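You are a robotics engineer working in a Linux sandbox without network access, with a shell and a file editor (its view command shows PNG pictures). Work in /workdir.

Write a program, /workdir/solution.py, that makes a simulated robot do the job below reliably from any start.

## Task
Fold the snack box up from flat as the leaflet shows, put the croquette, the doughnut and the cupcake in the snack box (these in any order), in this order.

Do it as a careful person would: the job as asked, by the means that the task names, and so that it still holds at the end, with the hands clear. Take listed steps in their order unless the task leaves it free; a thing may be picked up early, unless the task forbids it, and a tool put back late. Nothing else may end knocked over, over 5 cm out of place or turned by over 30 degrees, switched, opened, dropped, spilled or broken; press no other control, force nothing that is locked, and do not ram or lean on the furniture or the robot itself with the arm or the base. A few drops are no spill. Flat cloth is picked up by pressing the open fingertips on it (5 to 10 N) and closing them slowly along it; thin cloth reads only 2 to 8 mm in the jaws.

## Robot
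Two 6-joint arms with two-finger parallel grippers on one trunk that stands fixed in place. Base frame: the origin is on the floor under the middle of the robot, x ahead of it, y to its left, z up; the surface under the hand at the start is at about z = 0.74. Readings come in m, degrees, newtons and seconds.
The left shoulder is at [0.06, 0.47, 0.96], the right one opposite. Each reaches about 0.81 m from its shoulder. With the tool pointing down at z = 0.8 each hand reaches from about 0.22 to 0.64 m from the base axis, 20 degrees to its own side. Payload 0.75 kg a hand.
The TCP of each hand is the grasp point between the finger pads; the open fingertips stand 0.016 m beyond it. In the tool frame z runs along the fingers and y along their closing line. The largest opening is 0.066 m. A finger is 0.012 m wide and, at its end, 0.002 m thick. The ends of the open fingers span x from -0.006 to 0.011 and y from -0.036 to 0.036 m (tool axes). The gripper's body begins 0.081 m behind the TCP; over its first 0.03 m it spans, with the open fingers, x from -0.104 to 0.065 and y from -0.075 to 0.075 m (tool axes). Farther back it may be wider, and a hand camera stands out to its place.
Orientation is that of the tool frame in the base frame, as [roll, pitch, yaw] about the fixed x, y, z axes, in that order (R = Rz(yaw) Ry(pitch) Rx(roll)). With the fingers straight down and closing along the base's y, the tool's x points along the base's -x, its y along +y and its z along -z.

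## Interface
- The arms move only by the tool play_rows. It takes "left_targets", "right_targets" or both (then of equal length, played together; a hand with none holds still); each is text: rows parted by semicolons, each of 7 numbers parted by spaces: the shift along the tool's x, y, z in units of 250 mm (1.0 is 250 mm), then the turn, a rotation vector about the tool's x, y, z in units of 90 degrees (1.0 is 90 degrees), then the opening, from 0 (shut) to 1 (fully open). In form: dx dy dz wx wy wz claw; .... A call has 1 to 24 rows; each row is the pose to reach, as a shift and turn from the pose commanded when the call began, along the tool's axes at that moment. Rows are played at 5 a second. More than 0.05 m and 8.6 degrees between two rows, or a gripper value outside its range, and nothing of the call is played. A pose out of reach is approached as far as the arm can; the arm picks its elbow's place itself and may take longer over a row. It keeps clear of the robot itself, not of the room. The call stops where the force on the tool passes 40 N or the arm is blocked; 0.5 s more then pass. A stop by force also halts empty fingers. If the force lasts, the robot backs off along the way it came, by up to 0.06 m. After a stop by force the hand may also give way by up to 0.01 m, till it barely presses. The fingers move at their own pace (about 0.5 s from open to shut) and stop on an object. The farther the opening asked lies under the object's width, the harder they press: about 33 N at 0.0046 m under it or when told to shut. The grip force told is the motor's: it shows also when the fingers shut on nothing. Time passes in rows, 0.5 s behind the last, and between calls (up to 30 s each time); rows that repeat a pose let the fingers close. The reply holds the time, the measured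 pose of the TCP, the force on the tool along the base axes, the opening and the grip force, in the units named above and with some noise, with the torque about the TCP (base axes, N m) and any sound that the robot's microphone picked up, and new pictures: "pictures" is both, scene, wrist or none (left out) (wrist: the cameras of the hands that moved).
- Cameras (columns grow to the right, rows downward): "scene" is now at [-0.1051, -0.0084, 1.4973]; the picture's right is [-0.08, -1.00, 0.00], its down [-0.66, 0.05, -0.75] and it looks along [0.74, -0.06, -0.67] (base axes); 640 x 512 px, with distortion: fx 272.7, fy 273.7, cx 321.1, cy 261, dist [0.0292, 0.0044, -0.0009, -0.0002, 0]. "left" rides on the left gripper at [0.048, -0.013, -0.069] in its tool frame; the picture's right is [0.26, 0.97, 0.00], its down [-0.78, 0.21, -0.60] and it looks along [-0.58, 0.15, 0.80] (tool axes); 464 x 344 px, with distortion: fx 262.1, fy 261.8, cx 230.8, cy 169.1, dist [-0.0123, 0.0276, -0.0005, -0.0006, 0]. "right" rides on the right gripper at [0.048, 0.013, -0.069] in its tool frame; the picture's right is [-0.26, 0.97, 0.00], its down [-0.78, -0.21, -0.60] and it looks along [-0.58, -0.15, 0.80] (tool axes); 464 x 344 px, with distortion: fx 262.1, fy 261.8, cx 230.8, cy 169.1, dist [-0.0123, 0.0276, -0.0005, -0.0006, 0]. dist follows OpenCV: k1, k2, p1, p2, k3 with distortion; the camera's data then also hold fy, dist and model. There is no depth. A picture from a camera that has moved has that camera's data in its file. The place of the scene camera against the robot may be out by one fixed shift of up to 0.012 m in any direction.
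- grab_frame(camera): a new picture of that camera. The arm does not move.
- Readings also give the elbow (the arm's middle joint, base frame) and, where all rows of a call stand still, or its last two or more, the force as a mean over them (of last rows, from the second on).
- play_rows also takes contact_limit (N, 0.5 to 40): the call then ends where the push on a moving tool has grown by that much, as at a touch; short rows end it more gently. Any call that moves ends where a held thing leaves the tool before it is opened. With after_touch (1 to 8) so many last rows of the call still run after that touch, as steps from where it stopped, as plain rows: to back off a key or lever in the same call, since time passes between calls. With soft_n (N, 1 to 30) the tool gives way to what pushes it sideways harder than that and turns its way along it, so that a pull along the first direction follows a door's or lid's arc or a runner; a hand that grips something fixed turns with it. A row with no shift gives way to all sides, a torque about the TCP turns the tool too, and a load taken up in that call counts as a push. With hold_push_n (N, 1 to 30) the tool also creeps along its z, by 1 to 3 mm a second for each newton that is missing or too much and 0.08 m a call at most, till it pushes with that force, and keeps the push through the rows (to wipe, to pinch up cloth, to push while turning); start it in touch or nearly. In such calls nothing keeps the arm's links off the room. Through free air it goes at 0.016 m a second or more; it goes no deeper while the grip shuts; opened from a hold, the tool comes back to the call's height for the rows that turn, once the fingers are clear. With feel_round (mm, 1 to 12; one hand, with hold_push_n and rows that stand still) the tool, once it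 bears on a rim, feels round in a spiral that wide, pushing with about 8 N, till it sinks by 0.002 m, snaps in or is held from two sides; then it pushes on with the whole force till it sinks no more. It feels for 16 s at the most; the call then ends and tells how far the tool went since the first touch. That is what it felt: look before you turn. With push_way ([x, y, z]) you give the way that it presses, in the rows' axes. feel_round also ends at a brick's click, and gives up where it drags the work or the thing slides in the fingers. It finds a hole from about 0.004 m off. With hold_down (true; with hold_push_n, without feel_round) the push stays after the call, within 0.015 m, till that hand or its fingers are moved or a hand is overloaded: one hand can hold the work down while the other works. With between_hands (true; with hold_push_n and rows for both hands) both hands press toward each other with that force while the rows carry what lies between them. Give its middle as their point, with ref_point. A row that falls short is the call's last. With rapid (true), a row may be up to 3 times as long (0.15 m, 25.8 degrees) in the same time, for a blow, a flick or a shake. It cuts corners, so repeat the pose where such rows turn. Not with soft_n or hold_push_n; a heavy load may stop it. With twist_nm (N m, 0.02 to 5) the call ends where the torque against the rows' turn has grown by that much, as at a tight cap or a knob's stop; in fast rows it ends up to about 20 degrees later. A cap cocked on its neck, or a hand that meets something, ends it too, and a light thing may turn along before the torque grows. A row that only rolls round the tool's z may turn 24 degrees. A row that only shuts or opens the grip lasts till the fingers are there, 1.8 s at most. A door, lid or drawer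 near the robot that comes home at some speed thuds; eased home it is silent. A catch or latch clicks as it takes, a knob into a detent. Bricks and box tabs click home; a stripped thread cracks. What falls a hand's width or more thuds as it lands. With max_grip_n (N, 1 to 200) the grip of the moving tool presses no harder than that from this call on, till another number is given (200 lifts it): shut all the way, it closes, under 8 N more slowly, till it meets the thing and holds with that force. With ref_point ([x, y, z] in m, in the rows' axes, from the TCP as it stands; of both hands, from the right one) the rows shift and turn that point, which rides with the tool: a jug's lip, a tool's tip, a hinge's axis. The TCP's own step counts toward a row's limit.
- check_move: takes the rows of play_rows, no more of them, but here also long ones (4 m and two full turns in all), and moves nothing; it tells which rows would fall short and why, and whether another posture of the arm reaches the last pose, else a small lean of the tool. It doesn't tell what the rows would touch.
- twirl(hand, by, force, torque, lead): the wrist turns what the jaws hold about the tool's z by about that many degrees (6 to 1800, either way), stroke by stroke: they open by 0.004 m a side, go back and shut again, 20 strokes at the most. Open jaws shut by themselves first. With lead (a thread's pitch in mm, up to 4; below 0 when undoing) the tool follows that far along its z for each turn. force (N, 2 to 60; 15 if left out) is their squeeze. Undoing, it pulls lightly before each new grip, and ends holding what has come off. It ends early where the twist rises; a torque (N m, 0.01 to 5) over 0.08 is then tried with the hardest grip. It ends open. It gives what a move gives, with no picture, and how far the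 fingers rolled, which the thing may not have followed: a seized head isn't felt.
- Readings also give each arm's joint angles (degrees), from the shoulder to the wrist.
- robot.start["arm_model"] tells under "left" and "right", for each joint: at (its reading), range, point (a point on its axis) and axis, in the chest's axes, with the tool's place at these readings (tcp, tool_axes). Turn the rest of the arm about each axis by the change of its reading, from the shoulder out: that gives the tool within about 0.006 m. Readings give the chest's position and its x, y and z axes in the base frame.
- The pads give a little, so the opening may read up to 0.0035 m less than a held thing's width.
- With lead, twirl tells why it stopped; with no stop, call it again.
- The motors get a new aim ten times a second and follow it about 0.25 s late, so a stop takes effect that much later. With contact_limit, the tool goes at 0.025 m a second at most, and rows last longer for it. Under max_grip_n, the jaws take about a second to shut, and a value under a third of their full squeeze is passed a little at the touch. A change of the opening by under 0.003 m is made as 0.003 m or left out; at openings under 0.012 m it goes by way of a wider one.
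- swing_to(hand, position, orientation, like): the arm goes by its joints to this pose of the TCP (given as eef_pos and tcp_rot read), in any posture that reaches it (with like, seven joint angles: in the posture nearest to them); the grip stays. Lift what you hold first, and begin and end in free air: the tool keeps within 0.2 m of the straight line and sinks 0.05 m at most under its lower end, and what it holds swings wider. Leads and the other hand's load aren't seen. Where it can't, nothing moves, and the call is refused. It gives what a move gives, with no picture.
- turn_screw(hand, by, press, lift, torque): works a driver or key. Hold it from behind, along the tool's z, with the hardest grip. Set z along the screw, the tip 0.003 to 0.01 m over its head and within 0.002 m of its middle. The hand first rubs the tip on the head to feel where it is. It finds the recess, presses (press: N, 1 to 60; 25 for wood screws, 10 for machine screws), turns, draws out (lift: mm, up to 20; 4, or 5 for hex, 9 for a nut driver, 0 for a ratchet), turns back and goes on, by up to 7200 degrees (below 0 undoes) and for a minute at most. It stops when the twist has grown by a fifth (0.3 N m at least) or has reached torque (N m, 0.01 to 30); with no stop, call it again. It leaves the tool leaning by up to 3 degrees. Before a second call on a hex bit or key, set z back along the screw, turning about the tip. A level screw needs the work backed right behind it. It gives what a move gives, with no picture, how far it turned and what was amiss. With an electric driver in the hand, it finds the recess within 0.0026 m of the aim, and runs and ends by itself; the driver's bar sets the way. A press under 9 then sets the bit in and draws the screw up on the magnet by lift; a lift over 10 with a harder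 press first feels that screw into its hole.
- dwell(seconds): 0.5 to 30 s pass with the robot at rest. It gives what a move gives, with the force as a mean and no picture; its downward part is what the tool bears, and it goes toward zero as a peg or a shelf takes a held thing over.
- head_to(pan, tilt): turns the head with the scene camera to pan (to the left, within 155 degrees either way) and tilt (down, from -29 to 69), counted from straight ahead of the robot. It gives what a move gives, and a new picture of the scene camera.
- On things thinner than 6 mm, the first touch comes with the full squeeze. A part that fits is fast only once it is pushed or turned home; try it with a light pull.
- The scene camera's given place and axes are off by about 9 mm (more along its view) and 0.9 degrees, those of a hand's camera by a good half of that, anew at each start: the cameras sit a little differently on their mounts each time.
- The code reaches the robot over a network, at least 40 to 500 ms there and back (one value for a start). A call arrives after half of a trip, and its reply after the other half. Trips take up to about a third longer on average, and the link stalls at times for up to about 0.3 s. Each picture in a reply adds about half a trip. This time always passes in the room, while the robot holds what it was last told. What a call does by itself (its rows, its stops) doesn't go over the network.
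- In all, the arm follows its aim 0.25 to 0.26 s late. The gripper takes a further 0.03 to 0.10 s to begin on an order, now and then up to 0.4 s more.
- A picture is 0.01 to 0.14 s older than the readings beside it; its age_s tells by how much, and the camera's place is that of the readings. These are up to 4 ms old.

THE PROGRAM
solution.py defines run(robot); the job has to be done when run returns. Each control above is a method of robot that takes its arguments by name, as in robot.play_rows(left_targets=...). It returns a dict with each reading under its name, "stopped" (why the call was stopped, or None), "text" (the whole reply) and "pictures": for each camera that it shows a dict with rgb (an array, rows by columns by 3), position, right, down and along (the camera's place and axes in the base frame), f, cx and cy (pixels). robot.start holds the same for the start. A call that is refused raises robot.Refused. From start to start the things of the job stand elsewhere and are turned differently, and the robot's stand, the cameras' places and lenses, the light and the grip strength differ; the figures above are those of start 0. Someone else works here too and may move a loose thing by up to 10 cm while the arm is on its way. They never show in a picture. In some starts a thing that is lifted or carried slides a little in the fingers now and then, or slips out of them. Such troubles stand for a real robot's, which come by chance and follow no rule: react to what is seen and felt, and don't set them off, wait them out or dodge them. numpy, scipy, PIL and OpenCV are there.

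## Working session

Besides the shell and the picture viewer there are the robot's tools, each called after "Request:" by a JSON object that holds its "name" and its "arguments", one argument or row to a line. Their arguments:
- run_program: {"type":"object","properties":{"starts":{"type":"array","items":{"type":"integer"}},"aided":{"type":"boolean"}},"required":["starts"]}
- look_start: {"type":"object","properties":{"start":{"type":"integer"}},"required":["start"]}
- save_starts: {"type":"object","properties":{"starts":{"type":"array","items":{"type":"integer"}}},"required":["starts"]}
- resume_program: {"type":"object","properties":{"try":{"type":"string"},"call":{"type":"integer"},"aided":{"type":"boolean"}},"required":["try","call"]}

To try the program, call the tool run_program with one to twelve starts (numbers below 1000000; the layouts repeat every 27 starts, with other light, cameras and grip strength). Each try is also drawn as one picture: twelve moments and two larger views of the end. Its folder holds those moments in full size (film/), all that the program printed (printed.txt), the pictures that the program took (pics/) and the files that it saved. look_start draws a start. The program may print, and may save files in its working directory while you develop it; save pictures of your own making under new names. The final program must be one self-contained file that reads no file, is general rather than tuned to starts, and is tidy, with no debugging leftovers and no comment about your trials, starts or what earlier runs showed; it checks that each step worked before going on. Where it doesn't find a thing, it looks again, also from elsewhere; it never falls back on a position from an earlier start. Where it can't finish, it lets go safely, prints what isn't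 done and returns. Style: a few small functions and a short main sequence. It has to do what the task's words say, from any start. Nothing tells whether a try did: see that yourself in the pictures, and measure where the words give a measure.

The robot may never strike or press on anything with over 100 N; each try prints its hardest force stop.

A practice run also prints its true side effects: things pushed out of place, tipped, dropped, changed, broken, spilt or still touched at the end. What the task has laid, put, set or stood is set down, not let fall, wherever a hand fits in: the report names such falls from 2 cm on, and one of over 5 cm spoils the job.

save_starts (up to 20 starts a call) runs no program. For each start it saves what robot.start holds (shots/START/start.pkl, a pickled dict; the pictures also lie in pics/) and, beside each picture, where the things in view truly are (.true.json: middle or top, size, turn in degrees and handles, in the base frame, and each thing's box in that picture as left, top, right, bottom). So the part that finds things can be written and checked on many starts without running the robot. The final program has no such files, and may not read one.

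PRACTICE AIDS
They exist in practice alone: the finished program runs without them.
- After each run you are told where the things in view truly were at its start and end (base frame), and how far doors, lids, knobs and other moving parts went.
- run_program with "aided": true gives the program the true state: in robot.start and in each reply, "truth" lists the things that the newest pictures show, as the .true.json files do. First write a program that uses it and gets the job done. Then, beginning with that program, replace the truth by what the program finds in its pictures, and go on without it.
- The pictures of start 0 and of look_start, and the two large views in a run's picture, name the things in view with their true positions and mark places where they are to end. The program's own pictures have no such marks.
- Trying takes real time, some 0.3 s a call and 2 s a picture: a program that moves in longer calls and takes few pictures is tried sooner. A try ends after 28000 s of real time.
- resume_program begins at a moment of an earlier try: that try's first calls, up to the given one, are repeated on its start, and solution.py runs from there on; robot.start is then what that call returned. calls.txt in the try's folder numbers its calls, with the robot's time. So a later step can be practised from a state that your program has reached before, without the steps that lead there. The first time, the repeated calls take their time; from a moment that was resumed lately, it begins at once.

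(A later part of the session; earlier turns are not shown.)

```bash
cd /workdir && cat src/c_hand.py src/d_walls.py
```

```text
# ---------------------------------------------------------------- hands

class Hand:
    """One arm. Its aim is the commanded (position, axes, claw); rise and twist correct its readings.

    Both hands share the reply, which always holds the newest readings.
    """

    def __init__(self, robot, name, reply):
        self.robot, self.name, self.reply = robot, name, reply
        self.side = 1 if name == 'left' else -1
        self.shoulder = np.array([0.06, 0.47 * self.side, 0.96])
        self.rise, self.twist, self.spin, self.tilts = 0.0, np.eye(3), 0.0, [np.zeros(3)]
        self.clicks, self.load = 0, None
        self.aim = (*self.pose, 1.0)
        self.mount = calibrate(robot.start['pictures'][name], *self.read_pose)

    def read(self, key):
        return np.array(self.reply[f'{self.name}_{key}'], float)

    @property
    def read_pose(self):
        return self.read('eef_pos'), Rotation.from_euler('xyz', self.read('tcp_rot'), degrees=True).as_matrix()

    @property
    def pose(self):
        p, R = self.read_pose
        return p + UP * self.rise, self.twist @ R

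    @property
    def gap(self):
        return float(self.read('opening'))

    @property
    def usual_twist(self):
        return turn(UP, self.spin) @ rotation(np.median(self.tilts, 0))

    def correct(self, rise, twist):
        p, R, claw = self.aim
        self.aim = p + UP * (rise - self.rise), twist @ self.twist.T @ R, claw
        self.rise, self.twist = rise, twist

    def give(self, force):
        """How far the soft arm has to be commanded aside to push with this force; it is softest about its waist."""
        out = (self.pose[0] - self.shoulder) * LEVEL
        across = np.cross(UP, out)
        return force * 0.001 + across * (across @ force) * (1 / 48 - 0.001 / (out @ out))

    def sync(self):
        """Counts the next move from where the hand really is."""
        self.aim = (*self.pose, self.aim[2])

    def ease(self):
        """Counts the load as lag, so that the next move takes it off."""
        self.aim = (self.pose[0] - self.give(self.read('force')), *self.aim[1:])

    def move(self, *path, step=0.03, swing=8, **options):
        """Goes through waypoints (position, axes, claw), where None keeps a value; returns why it stopped early."""
        rows = [self.aim]
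        for waypoint in path:
            p0, R0, c0 = start = rows[-1]
            p, R, claw = (old if new is None else new for old, new in zip(start, waypoint))
            w = turn_between(R0, R)
            count = 1 + int(max(length(p - p0) / step, length(w) / swing))
            rows += [(p0 + (p - p0) * t, R0 @ rotation(w * t), c0 + (claw - c0) * t)
                     for t in np.arange(1, count + 1) / count]
        for first in range(1, len(rows), 22):
            why = self.play(rows[first:first + 22], options)
            row = re.search(r'in row (\d+)', why or '')
            if row and 'held thing' in why:
                rest = rows[min(first + int(row[1]), len(rows) - 1):]
                return self.move(*rest, step=step * 1.5, swing=swing, **options)
            if why:
                return why
        return None

    def play(self, rows, options):
        p0, R0, _ = self.aim
        numbers = [(*(R0.T @ self.twist @ (p - p0) / 0.25), *(turn_between(R0, R) / 90), np.clip(claw, 0, 1))
                   for p, R, claw in rows]
        text = ';'.join(' '.join(f'{number:.5f}' for number in row) for row in numbers)
        self.reply.update(self.robot.play_rows(**{self.name + '_targets': text}, **options))
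        self.aim = rows[-1]
        self.clicks += self.reply['text'].count('click')
        if self.reply['stopped']:
            self.sync()
        return self.reply['stopped']

    def shift(self, by, **options):
        return self.move((self.aim[0] + by, None, None), **options)

    def grip(self, claw, rows, **options):
        self.move(*[(None, None, claw)] * rows, **options)

    def pressing(self, force):
        """The options for rows that press down with this force."""
        return dict(hold_push_n=force, push_way=(self.aim[1].T @ self.twist @ -UP).tolist())

    def press(self, force, rows, **options):
        self.move(*[STAY] * rows, **self.pressing(force), **options)

    def wait(self, seconds):
        self.reply.update(self.robot.dwell(seconds=seconds))

    def settle(self, p, R, claw, tolerance=0.0015, **options):
        """Goes to a pose in free air and takes out the arm's lag."""
        self.move((p, R, claw), **options)
        for _ in range(3):
            if length(self.pose[0] - p) < tolerance and length(turn_between(self.pose[1], R)) < 1.5:
                break
            self.sync()
            self.move((p, R, claw), **options)

    def follow(self, path, most=0.014, gain=0.6, lag=np.inf, relief=None):
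        """Keeps to a path against a load, leading it by no more than most; tells whether it got to the end.

        It gives up where the hand lags its aim by more than lag, and steps aside by relief where it jams.
        """
        lead = np.zeros(3)
        for p, R, claw in path:
            stopped = self.move((p + lead, R, claw), STAY, step=0.006, swing=4)
            if stopped or length(p + lead - self.pose[0]) > lag:
                return False
            lead = lead + gain * (p - self.pose[0])
            lead *= most / max(most, length(lead))
            for _ in range(3):
                if relief is not None and self.read('force')[2] > 13:
                    self.move((self.aim[0] + relief, None, None), STAY, STAY)
                    lead = lead + relief
        return True

    def let_go(self, claw=0.4):
        for _ in range(3):
            p, R = self.pose
            if not self.move((p, None, claw), STAY, (p - R[:, 2] * 0.04 + UP * 0.04, None, claw), step=0.015):
                break
        self.sync()

    def park(self):
        self.move((np.array([0.33, 0.38 * self.side, 0.98]), down(X, (-Y * self.side, 20)), 1))

    def view(self, target, R, distance):
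        """Puts the hand's camera this far from a target, and takes its picture and the head's."""
        eye, axes = self.mount
        self.move((target - R @ (axes @ unit([0, -0.12, 1]) * distance + eye), R, 1))
        self.move(STAY, pictures='both')
        p, R = self.read_pose
        return View(self.reply['pictures'][self.name], p, self.usual_twist @ R, self.mount, self.gap)

    def snap(self):
        self.move(STAY, pictures='wrist')
        return View(self.reply['pictures'][self.name], *self.pose, self.mount, self.gap)

    def blobs(self):
        """Balls that cover the gripper, for what it hides in a picture."""
        (p, R), half = self.pose, self.gap / 2
        sizes = (0, 0.015 + half), (0.03, 0.025 + half), (0.06, 0.04 + half), (0.13, 0.095), (0.2, 0.06)
        return [(p - R[:, 2] * back, size) for back, size in sizes]


# ---------------------------------------------------------------- measuring the box

def find_blank(robot):
    for pan in (None, 10, -10, 25):
        reply = robot.grab_frame(camera='scene') if pan is None else robot.head_to(pan=pan, tilt=50)
        x, _, share = fit_box(head_view(reply), Box([0.42, 0.1, 0]), [], 0.3, 90)
        if share > 0.5:
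            return Box(x[:3])
    raise Failed('the flat box is not to be seen')


def look(hand, box, R, offset, free=(), guesses=(), holder=None, distance=0.25):
    """Measures the box from above. That also shows the hand's true height and tilt; the head gives the yaw."""
    for higher, shift, least in (0, 0.04, 0.75), (0.05, 0.12, 0.7), (0.025, 0.06, 0.62), (0.07, 0.12, 0.53):
        view = hand.view(box.centre + offset, R, distance + higher)
        view.blobs = holder.blobs() if holder else []
        x, creases, share = best_fit(view, box, free, guesses, shift, 250 * shift)
        if share < least:
            continue
        box.place, box.creases = x[:3].copy(), creases
        seen, _, share = fit_box(head_view(hand.reply, filter(None, (hand, holder))), box, [], 0.035, 10)
        spin = seen[2] - x[2] if share > 0.4 else 0
        box.place = np.r_[(view.p + turn(UP, spin) @ (box.centre - view.p))[:2], x[2] + spin]
        hand.correct(x[3], turn(UP, spin) @ rotation(x[4:7]) @ hand.usual_twist)
        hand.spin += spin
        hand.tilts.append(np.median(hand.tilts, 0) + x[4:7])
        return view, x
    raise Failed('the box is not to be seen')


def seen_by_head(hand, box, expected):
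    """The box's x, y and yaw as the head camera has them, or None; the expected place is preferred."""
    view = head_view(hand.robot.grab_frame(camera='scene'), [hand])
    near, wide = (fit_box(view, Box(expected, box.creases), [], shift, yaw) for shift, yaw in ((0, 3), (0.11, 15)))
    x, _, share = wide if wide[2] > near[2] + 0.15 else near
    return x[:3] if share > 0.45 else None


# ---------------------------------------------------------------- the long walls

def touch_down(hand, point, R, claw, toward=None, clearance=0):
    p = tip_at(point, R, claw, toward)[0]
    hand.move((p + UP * (clearance + 0.07), R, claw))
    hand.settle(p + UP * (clearance + 0.014), R, claw)
    if not hand.shift(-UP * (clearance + 0.04), contact_limit=5):
        raise Failed('the table is not where it should be')


def drag(hand, box, to):
    """Slides the blank with the fingertips pressed on its floor."""
    spot, way = box.centre + box.left * 0.06, np.r_[to - box.place[:2], 0]
    touch_down(hand, spot, down(-box.left), 0)
    hand.press(8, 4)
    hand.move((hand.aim[0] + way * Y, None, None), (hand.aim[0] + way, None, None), step=0.01, **hand.pressing(8))
    hand.ease()
    box.place[:2] += (hand.pose[0] - spot)[:2]
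    hand.move((hand.pose[0] + UP * 0.08, None, None), step=0.015)
    hand.sync()


def pin_floor(hand, box, side, margin, force):
    """One fingertip presses on the floor and pulls till the blank yields; the hand then tilts till the other one
    stands on the table, a margin outside the wall's edge. Returns the inner tip's place and the tilt."""
    out, rest, tilt = side * box.far, box.creases['wall', side], -4
    inner = box.centre + out * (HALF_WIDTH + WALL_HEIGHT * cos(rest) + margin - JAWS)
    touch_down(hand, inner, down(-box.left, (-out, tilt)), 1, -out, WALL_HEIGHT * sin(rest))
    hand.press(force, 6)
    start = hand.pose[0]
    for pull in (3, 5, 7, 9, 11, 13):
        aim = hand.aim[0] + 0.8 * hand.give(hand.read('force') * LEVEL - out * pull)
        hand.move((aim, None, None), STAY, STAY, step=0.005, **hand.pressing(force))
        if (start - hand.pose[0]) @ out > 0.003:
            break
    inner, torque = hand.aim[0] + tip(hand.aim[1], 1, -out), hand.read('wrist_torque')
    while tilt < 14 and (hand.read('wrist_torque') - torque) @ np.cross(out, UP) < 0.35:
        tilt += 1
        hand.move(tip_at(inner, down(-box.left, (-out, tilt)), 1, -out), STAY, **hand.pressing(force))
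    return inner - out * 0.002, tilt


def lever_wall(hand, box, side, margin):
    """With the floor pinned, the jaws squeeze the flat wall's edge and tilt to lift it.

    The jaws stay wider than the wall, since a fingertip that slides into the crease can get wedged there.
    Returns the true margin, or None if a fingertip slipped or missed the edge.
    """
    out = side * box.far
    squeeze, force, creep = (17, 21, 0.0003) if box.creases['wall', side] < 6 else (12, 16, 0)
    inner, tilt = pin_floor(hand, box, side, margin, force)
    p = inner - tip(down(-box.left, (-out, tilt)), 1 - margin / JAWS, -out)
    hand.move((p, None, 0.62), STAY, STAY, max_grip_n=squeeze, **hand.pressing(force))
    found = JAWS - hand.gap if hand.gap > 0.0495 else None
    for deg in (9, 18, 27):
        if found is None or hand.gap < max(0.0486, JAWS - found - 0.008):
            break
        R = down(-box.left, (-out, tilt - deg))
        if hand.move((inner - out * deg * creep - tip(R, hand.gap / JAWS, -out), R, 0.725), STAY, swing=0.7,
                     step=0.008, max_grip_n=squeeze - (deg - 8) * 0.28, **hand.pressing(force)):
            break
    hand.ease()
    hand.wait(3)
    p, R = hand.pose
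    inner = p + tip(R, hand.gap / JAWS, -out)
    hand.move((p, R, None), tip_at(inner + UP * 0.004, R, 1, -out),
              tip_at(inner + UP * 0.07, down(-box.left), 1, -out), step=0.01)
    hand.sync()
    box.creases['wall', side] += 8
    return found


def about_crease(hand, crease, out, deg):
    """The waypoints that turn the hand inward about a long wall's crease."""
    p, R, _ = hand.aim
    turns = (turn(np.cross(out, UP), part) for part in np.linspace(0, deg, 9))
    return [(crease + Q @ (p - crease), Q @ R, None) for Q in turns]


def grab_wall(hand, box, side, R, offset=0):
    """Shuts the jaws on the faces of a steep wall."""
    out = side * box.far
    p = arc(box.centre + offset + out * HALF_WIDTH + UP * HALF_CARD, out, UP, box.creases['wall', side], 0.033)
    hand.move((p - R[:, 2] * 0.06 + UP * 0.04, R, 0.9))
    hand.settle(p - R[:, 2] * 0.06, R, 0.9)
    hand.settle(p, R, 0.9, step=0.015)
    hand.move(*[(None, None, claw) for claw in (0.7, 0.5, 0.3, 0.15, 0, 0, 0)], max_grip_n=200)


def scoop_wall(hand, box, side, R, tilt, margin):
    """The jaws close on a partly raised wall while they rise with its edge; where they stall, they bend it on."""
    def edge(deg):
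        return arc(box.centre + out * HALF_WIDTH, out, UP, deg, WALL_HEIGHT)

    out, rest = side * box.far, box.creases['wall', side]
    depth = WALL_HEIGHT * sin(rest)
    touch_down(hand, edge(rest) - UP * depth + out * margin, R, 1, out, depth)
    table = hand.pose[0][2] + tip(R, 1, out)[2]
    hand.press(4, 3)
    outer = hand.aim[0] + tip(R, 1, out) - out * (margin + depth * sin(tilt) / cos(tilt))
    for part in np.split(np.linspace(rest, 90 - tilt if depth > 0.018 else rest + 25, 12), 4):
        path = []
        for deg in part:
            claw = 0.8 * depth * cos(deg + tilt) / sin(deg + tilt) / JAWS
            path += [tip_at(outer + edge(deg) - edge(rest), R, claw, out), STAY]
        hand.move(*path, max_grip_n=200, step=0.008, **hand.pressing(4))
    hand.grip(0, 4, **hand.pressing(4))
    hand.sync()
    if hand.gap > 0.0045:
        outer = hand.pose[0] + tip(R, hand.gap / JAWS, out)
        bent = np.degrees(np.arcsin(np.clip((depth + outer[2] - table) / WALL_HEIGHT, 0, 0.9))) - 5
        crease = outer * LEVEL + UP * TABLE + out * (depth * sin(tilt) - WALL_HEIGHT * cos(bent))
        path = about_crease(hand, crease, out, np.clip(68 - bent, 20, 45))
        hand.move(*path, swing=4, **hand.pressing(4))
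        hand.wait(3)
        hand.move(*path[::-1], swing=4)
        box.creases['wall', side] = 33


def pinch_wall(hand, box, side, margin):
    """Tells whether the wall ends upright and flat between the jaws."""
    out, rest = side * box.far, box.creases['wall', side]
    tilt = min(20, 90 - rest) if rest > 50 else 15
    R = down(-box.left, (-out, tilt))
    if rest > 50:
        grab_wall(hand, box, side, R)
        hand.press(4, 4)
        hand.sync()
    else:
        scoop_wall(hand, box, side, R, tilt, margin)
    if not holds_card(hand):
        return False
    crease = hand.pose[0] + R[:, 2] * (hand.pose[0][2] - TABLE - HALF_CARD) / cos(tilt)
    hand.move(*about_crease(hand, crease, out, tilt))
    box.place[:2] += out[:2] * ((crease - box.centre) @ out - HALF_WIDTH)
    box.creases['wall', side] = 90
    note_load(hand, box)
    return holds_card(hand)


def holds_card(hand, thickest=0.0045):
    return 0.001 < hand.gap < thickest


def note_load(hand, box):
    hand.load = hand.pose[0], hand.aim[1], box.place.copy()


def carry(hand, box, to, yaw=0):
    """Slides the box by its pinched wall."""
    p, R, place = hand.load
    Q = turn(UP, yaw - place[2])
    p = np.r_[to, TABLE] + Q @ (p - np.r_[place[:2], TABLE])
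    hand.shift(UP * 0.012)
    hand.settle(p + UP * 0.006, Q @ R, 0, step=0.02, swing=5, tolerance=0.004)
    hand.press(5, 8)
    hand.ease()
    box.place = np.r_[to + (hand.pose[0] - p)[:2], yaw]
    note_load(hand, box)


def sprung_back(deg):
    """Where a long wall stays after it has been bent this far."""
    return 0.675 * (deg - 18)


def overfold(hand, box, side, deg):
    """Card springs back, so the pinched wall is bent well past upright and kept there a while."""
    hand.sync()
    hand.shift(hand.give(-6 * UP))
    path = about_crease(hand, hand.aim[0] - UP * (hand.pose[0][2] - TABLE - HALF_CARD), side * box.far, deg - 90)
    hand.move(*path, step=0.01)
    hand.wait(6)
    hand.move(*path[::-1], step=0.01)
    box.creases['wall', side] = sprung_back(deg)


def fold_long_wall(hand, box, side, lifting_spot, folding_spot, deg):
    """Levers the wall up until the jaws can take it, then overfolds it to deg, looking before every step."""
    margin, walls = 0.009, [('wall', s) for s in SIDES]
    guesses = [{('wall', side): guess} for guess in (10, 35, 60, 85)]
    for attempt in range(20):
        look(hand, box, down(-box.left), side * box.far * 0.065, walls, guesses)
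        if box.creases['wall', side] > sprung_back(deg) - 11:
            return
        if length(box.place[:2] - lifting_spot) > 0.07:
            drag(hand, box, lifting_spot)
        elif box.creases['wall', side] < 17:
            found = lever_wall(hand, box, side, margin)
            margin = margin + 0.6 * (0.009 - found) if found else (0.009, 0.013, 0.006)[attempt % 3]
        elif pinch_wall(hand, box, side, margin + 0.001):
            carry(hand, box, folding_spot)
            if holds_card(hand):
                overfold(hand, box, side, deg)
            hand.let_go()
        else:
            hand.let_go(1)
    raise Failed('a long wall does not stay up')


def fold_long_walls(hand, box):
    """Draws the blank clear of the tray and folds its long walls; the second has less room to overfold."""
    folding_spot = np.array([max(box.place[0] - 0.04, 0.4), 0.31])
    look(hand, box, down(-box.left), box.left * 0.03, distance=0.3)
    lifting_spot = np.array([max(box.place[0] - 0.02, 0.4), 0.29 + 0.06 * min(box.far[1], 0)])
    drag(hand, box, lifting_spot)
    fold_long_wall(hand, box, -1, lifting_spot, folding_spot, 145)
    fold_long_wall(hand, box, 1, folding_spot, folding_spot, 127)


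# ---------------------------------------------------------------- holding the box by its far wall

UPRIGHT = 88


def hold(hand, box):
    """Takes the far wall, with the gripper leaning away from the other hand's end."""
    away = hand.side * box.left
    higher, free = (0.06, []) if box.rigid else (0, [('wall', s) for s in SIDES])
    for _ in range(3):
        look(hand, box, down(-away, (-away, 35)), box.far * 0.03 + UP * higher, free)
        away = hand.side * box.left
        grab_wall(hand, box, 1, down(-away, (-away, 35), (-box.far, 90 - box.creases['wall', 1])), away * 0.02)
        if holds_card(hand, 0.01):
            return note_load(hand, box)
        hand.let_go(1)
    raise Failed('the far wall does not get between the jaws')


def slide(hand, box, to, yaw=0):
    """Carries the held box to a place, and takes it again if it slips out."""
    for _ in range(3):
        if not holds_card(hand, 0.01):
            hand.let_go(1)
            hold(hand, box)
        carry(hand, box, to, yaw)
        if holds_card(hand, 0.01):
            return
    raise Failed('the box does not stay in the jaws')


def held_angle(hand, box):
    closing = hand.pose[1][:, 1]
    return 90 + np.degrees(np.arcsin(closing[2] * np.sign(closing @ box.far)))


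def steady(hand, box, deg=UPRIGHT):
    """Sets the held wall to this angle, while it is still free, and presses the box on the table."""
    if not holds_card(hand, 0.01):
        slide(hand, box, box.place[:2].copy())
    for _ in range(3):
        hand.sync()
        if not box.rigid:
            path = about_crease(hand, hand.aim[0] * LEVEL + UP * TABLE, box.far, deg - held_angle(hand, box))
            hand.move(path[-1], swing=4)
            box.creases['wall', 1] = deg
        hand.press(10, 8, hold_down=True)
        if box.rigid or abs(deg - held_angle(hand, box)) < 1:
            return
```

```bash
cd /workdir && python3 - <<'E'
from PIL import Image, ImageDraw
import glob
d='runs/095_start1056/pics/'
names=sorted(n for n in glob.glob(d+'*.png') if 'scene' not in n and int(n.split('/')[-1][:3])>=328)
print([n.split('/')[-1] for n in names])
W=Image.new('RGB',(464*4,344*((len(names)+3)//4)))
for i,n in enumerate(names):
    im=Image.open(n).convert('RGB'); ImageDraw.Draw(im).text((5,5),n.split('/')[-1],fill=(255,255,0))
    W.paste(im,(464*(i%4),344*(i//4)))
W.crop((0,0,464*4,344*3)).save('v/a.png'); W.crop((0,344*3,464*4,W.size[1])).save('v/b.png'); print(W.size)
E
cat src/b_pictures.py
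```

```text
['328_right.png', '337_right.png', '398_right.png', '434_right.png', '436_right.png', '452_left.png', '474_left.png', '499_left.png', '523_left.png', '544_left.png', '570_left.png', '579_left.png', '581_left.png', '603_left.png', '605_left.png', '608_left.png', '610_left.png', '612_left.png', '614_left.png', '660_left.png', '662_left.png', '707_right.png', '709_right.png', '711_right.png', '713_right.png']
(1856, 2408)
# ---------------------------------------------------------------- pictures

FINGER_EDGES = np.array([[(9.1, 33, 16), (-1.1, 33, 16)], [(9.1, 33.1, 16), (15.3, 47.4, -16)],
                         [(-1.1, 33, 16), (-17.9, 37.1, -34)]]) / 1000
FINGER_HULL = np.array([(x, y, z) for z, xs, thick in ((16, (-1, 9), 2), (-40, (-20, 21), 27), (-62, (-28, 24), 38))
                        for x in xs for y in (0, thick)]) / 1000


def camera(pic):
    axes = Rotation.from_matrix(np.column_stack([pic['right'], pic['down'], pic['along']])).as_matrix()
    return np.array(pic['position'], float), axes


def pixels(pic, points):
    """Where points given in the camera's frame show in its picture."""
    x, y = np.moveaxis(points[..., :2] / np.maximum(points[..., 2:], 1e-3), -1, 0)
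    k1, k2, p1, p2, k3 = pic['dist']
    r = np.minimum(x * x + y * y, 3)
    gain = 1 + r * (k1 + r * (k2 + r * k3))
    return np.stack([pic['f'] * (x * gain + 2 * p1 * x * y + p2 * (r + 2 * x * x)) + pic['cx'],
                     pic['fy'] * (y * gain + p1 * (r + 2 * y * y) + 2 * p2 * x * y) + pic['cy']], -1)


def tints(pic):
    """How pink, how brown and how bright each pixel is, on log scales."""
    red, green, blue = cv2.split(np.log(cv2.GaussianBlur(pic['rgb'].astype('f4'), (0, 0), 0.8) + 10))
    return cv2.merge([red - 2 * green + blue, red - blue, (red + green + blue) / 3])


def sample(image, uv, outside=0):
    places = np.clip(uv, -99, 9999).reshape(len(uv), -1, 2).astype('f4')
    return cv2.remap(image, places, None, cv2.INTER_LINEAR, borderValue=outside).reshape(uv.shape[:-1])


def grid(steps, dimensions):
    return np.stack(np.meshgrid(*[steps] * dimensions, *[[0.0]] * (3 - dimensions)), -1)


def edge_normals(project, points, tangents):
    uv = project(points)
    return uv, unit(project(points + tangents * 1e-4) - uv)[:, ::-1] * [1, -1]


def contrast(image, uv, normals, gap):
    return np.nan_to_num(sample(image, uv - normals * gap, np.nan) - sample(image, uv + normals * gap, np.nan))


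def contrast_across(image, uv, normals, offsets, gap):
    return contrast(image, uv[:, None] + offsets[:, None] * normals[:, None], normals[:, None], gap)


def find_edges(image, uv, normals, reach, signed):
    """The strongest step in the image across each point: where it lies and how strong it is."""
    offsets = np.arange(-reach, reach + 1.0)
    steps = contrast_across(image, uv, normals, offsets, 1.5)
    steps = (steps if signed else np.abs(steps)) * (1 - 0.3 * (offsets / reach) ** 2)
    best = np.clip(steps.argmax(1), 1, len(offsets) - 2)
    before, peak, after = (steps[np.arange(len(uv)), best + i] for i in (-1, 0, 1))
    shift = offsets[best] + np.clip((before - after) / (2 * np.minimum(before - 2 * peak + after, -1e-6)), -1, 1)
    return uv + shift[:, None] * normals, peak


def robust_fit(residual, x, mean, sigma, scale, rounds):
    """Gauss-Newton steps that discount outliers and keep x near a prior."""
    for _ in range(rounds):
        r = residual(x)
        J = np.array([(residual(x + step * 1e-3) - r) * 1e3 for step in np.diag(sigma)]).T
        weight = 1 / (1 + (r / scale) ** 2) / max(scale, 2) ** 2
        curvature = J.T @ (J * weight[:, None]) + np.eye(len(x))
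        x = x - sigma * np.linalg.solve(curvature, J.T @ (weight * r) + (x - mean) / sigma)
    return x


def calibrate(pic, p, R):
    """A hand camera's true place and axes in the tool frame, from the edges of the open fingers."""
    eye, axes = camera(pic)
    eye, axes, grey = R.T @ (eye - p), R.T @ axes, tints(pic)[..., 2].copy()
    ends = np.vstack([FINGER_EDGES, FINGER_EDGES * [1, -1, 1]])
    points = np.vstack([ends[:, 0] * (1 - t) + ends[:, 1] * t for t in np.linspace(0.12, 0.88, 12)])
    tangents = np.tile(ends[:, 1] - ends[:, 0], (12, 1)) * 30

    def project(x, points):
        return pixels(pic, (points - eye - x[:3]) @ axes @ rotation(x[3:]))

    normals = edge_normals(lambda q: project(np.zeros(6), q), points, tangents)[1]
    shifts = grid(np.linspace(-0.015, 0.015, 31), 3).reshape(-1, 3)
    steps = contrast(cv2.GaussianBlur(grey, (0, 0), 1.2), project(np.zeros(6), points - shifts[:, None]), normals, 1.5)
    x = np.r_[shifts[np.minimum(np.abs(steps), 0.15).sum(1).argmax()], 0, 0, 0]
    for reach in (6, 4, 3):
        uv, normals = edge_normals(lambda q: project(x, q), points, tangents)
        found, strength = find_edges(grey, uv, normals, reach, False)
        x = robust_fit(lambda y: ((project(y, points) - found) * normals).sum(1) * (strength > 0.06),
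                       x, 0, np.repeat([0.005, 0.344], 3), reach / 4, 3)
    return eye + x[:3], axes @ rotation(x[3:])


class View:
    """A picture from a hand at (p, R), or from the head, which has no opening. Blobs are balls that hide things.

    A fit x holds the box's x, y and yaw, how much the camera is higher and turned than read, then crease angles.
    """

    def __init__(self, pic, p, R, mount, opening=None, blobs=()):
        self.pic, self.p, self.R, self.mount, self.opening, self.blobs = pic, p, R, mount, opening, blobs
        self.tints = tints(pic)
        _, self.brown, self.grey = cv2.split(self.tints)
        fingers = np.zeros(self.grey.shape, 'u1')
        for side in () if opening is None else SIDES:
            corners = pixels(pic, ((FINGER_HULL + Y * opening / 2) * [1, side, 1] - mount[0]) @ mount[1])
            cv2.fillConvexPoly(fingers, cv2.convexHull(corners.astype('i4')), 1)
        self.fingers = cv2.dilate(fingers, np.ones((11, 11))).astype('f4')
        glare = (cv2.GaussianBlur(pic['rgb'][..., 0], (0, 0), 3) > 251) & (self.brown > 0.03)
        self.hidden = self.fingers + glare

    def eye(self, x):
        """The camera's place and axes in the box's frame."""
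        back, R = turn(UP, -x[2]), rotation(x[4:7]) @ self.R
        return back @ (self.p + UP * x[3] + R @ self.mount[0] - [x[0], x[1], TABLE]), back @ R @ self.mount[1]

    def project(self, x, points):
        eye, axes = self.eye(x)
        return pixels(self.pic, (points - eye) @ axes)

    def clear(self, uv):
        return sample(self.hidden, uv, 1) == 0

    def rim(self, x, creases):
        """The outline points' pixels and outward normals, and which of them show against the table or a slot."""
        (eye, axes), (points, outward, tangents) = self.eye(x), edges(creases)
        uv, normals = edge_normals(lambda q: self.project(x, q), points, tangents)
        normals *= np.sign((normals * (self.project(x, points + outward * 1e-4) - uv)).sum(1))[:, None]
        rays = points - eye
        seen = (rays @ axes[:, 2] > 0.04) & self.clear(uv - 4 * normals) & self.clear(uv)
        for centre, radius in self.blobs:
            centre = turn(UP, -x[2]) @ (centre - [x[0], x[1], TABLE]) - eye
            seen &= length(rays * np.clip(rays @ centre / length(rays) ** 2, 0, 1)[:, None] - centre) > radius
        silhouette = np.zeros(self.grey.shape, 'u1')
        for origin, first, second, shape in panels(creases).values():
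            corners = self.project(x, origin + shape @ [first, second])
            cv2.fillConvexPoly(silhouette, (corners * 16).astype('i4'), 1, shift=4)
        rim = sample(silhouette.astype('f4'), uv + 1.8 * normals) < 0.5
        empty = [creases['inner', end] < 90 for end in np.sign(SLOTS[:, 0])]
        rim[:len(SLOTS)] = (first_hit(creases, eye, points[:len(SLOTS)]) > 0.99) & empty
        return uv, normals, seen & rim

    def search(self, x, creases, shift, yaw):
        """The place within this shift and yaw where the box's rim best parts brown card from the table."""
        _, normals, rim = self.rim(x, creases)
        points, brown, best = edges(creases)[0][rim], cv2.GaussianBlur(self.brown, (0, 0), 3), (-1, x)
        count = 2 * int(shift / 0.016 / length(self.eye(x)[0])) + 1
        shifts = grid(np.linspace(-shift, shift, count), 2).reshape(-1, 3)
        for deg in np.linspace(-yaw, yaw, 2 * int(yaw / 2.5) + 1) if rim.any() else ():
            y = x + np.eye(len(x))[2] * deg
            uv = self.project(y, points + (shifts @ turn(UP, y[2]))[:, None])
            score = (np.clip(contrast(brown, uv, normals[rim], 7), 0, 0.5) * self.clear(uv)).sum(1)
            if score.max() > best[0]:
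                y[:3] += shifts[score.argmax()]
                best = score.max(), y
        return best[1]

    def refine(self, x, creases, mean, sigma, reaches):
        """Pulls the rim onto the edges near it; returns the fit and the share of the rim that met one."""
        def residual(y):
            return ((self.project(y, edges(creases(y))[0][use]) - found[use]) * normals[use]).sum(1)

        slots = slice(len(SLOTS))
        for reach in reaches:
            uv, normals, rim = self.rim(x, creases(x))
            if rim.sum() < 25:
                return x, 0
            found, strength = find_edges(self.brown, uv, normals, reach, True)
            found[slots], strength[slots] = find_edges(self.grey, uv[slots], normals[slots], reach, True)
            use = rim & (strength > max(0.06, 0.3 * np.percentile(strength[rim], 75))) & self.clear(found)
            x = robust_fit(residual, x, mean, sigma, reach / 3, 2)
        return x, (np.abs(residual(x)) < 1.8).sum() / rim.sum()

    def ear_angle(self, x, creases, ear):
        """The angle at which the ear's cut edge shows as a line across the box's end, or 0 if it doesn't."""
        rows, angles, scores = OUTLINES[ear][(OUTLINES[ear][:, :2] > [0.02, 0.012]).all(1)], np.arange(56, 121, 2), []
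        for deg in angles:
            folded = {**creases, ear: deg}
            origin, first, second, _ = panels(folded)[ear]
            points = origin + rows[:, :2] @ [first, second]
            uv, normals = edge_normals(lambda q: self.project(x, q), points, rows[:, 2:] @ [second, -first])
            seen = (first_hit(folded, self.eye(x)[0], points) > 0.98) & self.clear(uv)
            steps = np.abs(contrast_across(self.grey, uv, normals, np.linspace(-3, 3, 13), 1)).max(1)
            scores.append(np.minimum(steps[seen], 0.2).sum() / (seen.sum() + 2))
        weights = np.maximum(np.array(scores) - 0.85 * max(scores), 0)
        return np.average(angles, weights=weights) if max(scores) > 0.125 else 0


def head_view(reply, hands=()):
    pic = reply['pictures']['scene']
    eye, axes = camera(pic)
    return View(pic, eye, np.eye(3), (np.zeros(3), axes), blobs=[blob for hand in hands for blob in hand.blobs()])


def fit_box(view, box, free, shift, yaw):
    """Fits the box's place and its free creases to a view; returns the fit, all creases and the matched share.

    A fit can catch on wrong edges, so a poor one is begun anew with the camera tilted a little differently.
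    """
    def creases(x):
        return {**box.creases, **dict(zip(free, x[7:]))}

    tilt, reaches = (0.4, (6, 4, 3, 2)) if view.opening is None else (2.5, (16, 10, 6, 4, 3))
    sigma = np.array([0.02, 0.02, 10, 0.006, tilt, tilt, 0.01] + [15] * len(free))
    scatter = np.array([0, 0, 3, 0.003, 0.8 * tilt, 0.8 * tilt, 0] + [4.5] * len(free))
    x = mean = np.r_[view.search(np.r_[box.place, 0, 0, 0, 0], box.creases, shift, yaw), [box.creases[f] for f in free]]
    best_merit, best, best_share, noise = -1, x, 0, np.random.default_rng(0)
    for attempt in range(16):
        x, share = view.refine(x, creases, mean, sigma, reaches)
        merit = share - 0.005 * (((x - mean) / sigma)[3:] ** 2).sum()
        if merit > best_merit:
            best_merit, best, best_share = merit, x, share
        if best_share > 0.93 or attempt > 2 and best_share < 0.4:
            break
        x = (mean if attempt % 2 else best) + noise.normal(size=len(x)) * scatter * (attempt > 0)
        x = view.search(x, creases(x), 0.03, 5)
    return best, creases(best), best_share


def best_fit(view, box, free, guesses, shift, yaw):
    """Where the box doesn't look as expected, tries other guesses of its creases too."""
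    fits = [fit_box(view, box, free, shift, yaw)]
    if fits[0][2] < 0.85:
        fits += [fit_box(view, Box(box.place, {**box.creases, **guess}), free, shift, yaw) for guess in guesses]
    return max(fits, key=lambda fit: fit[2])
```

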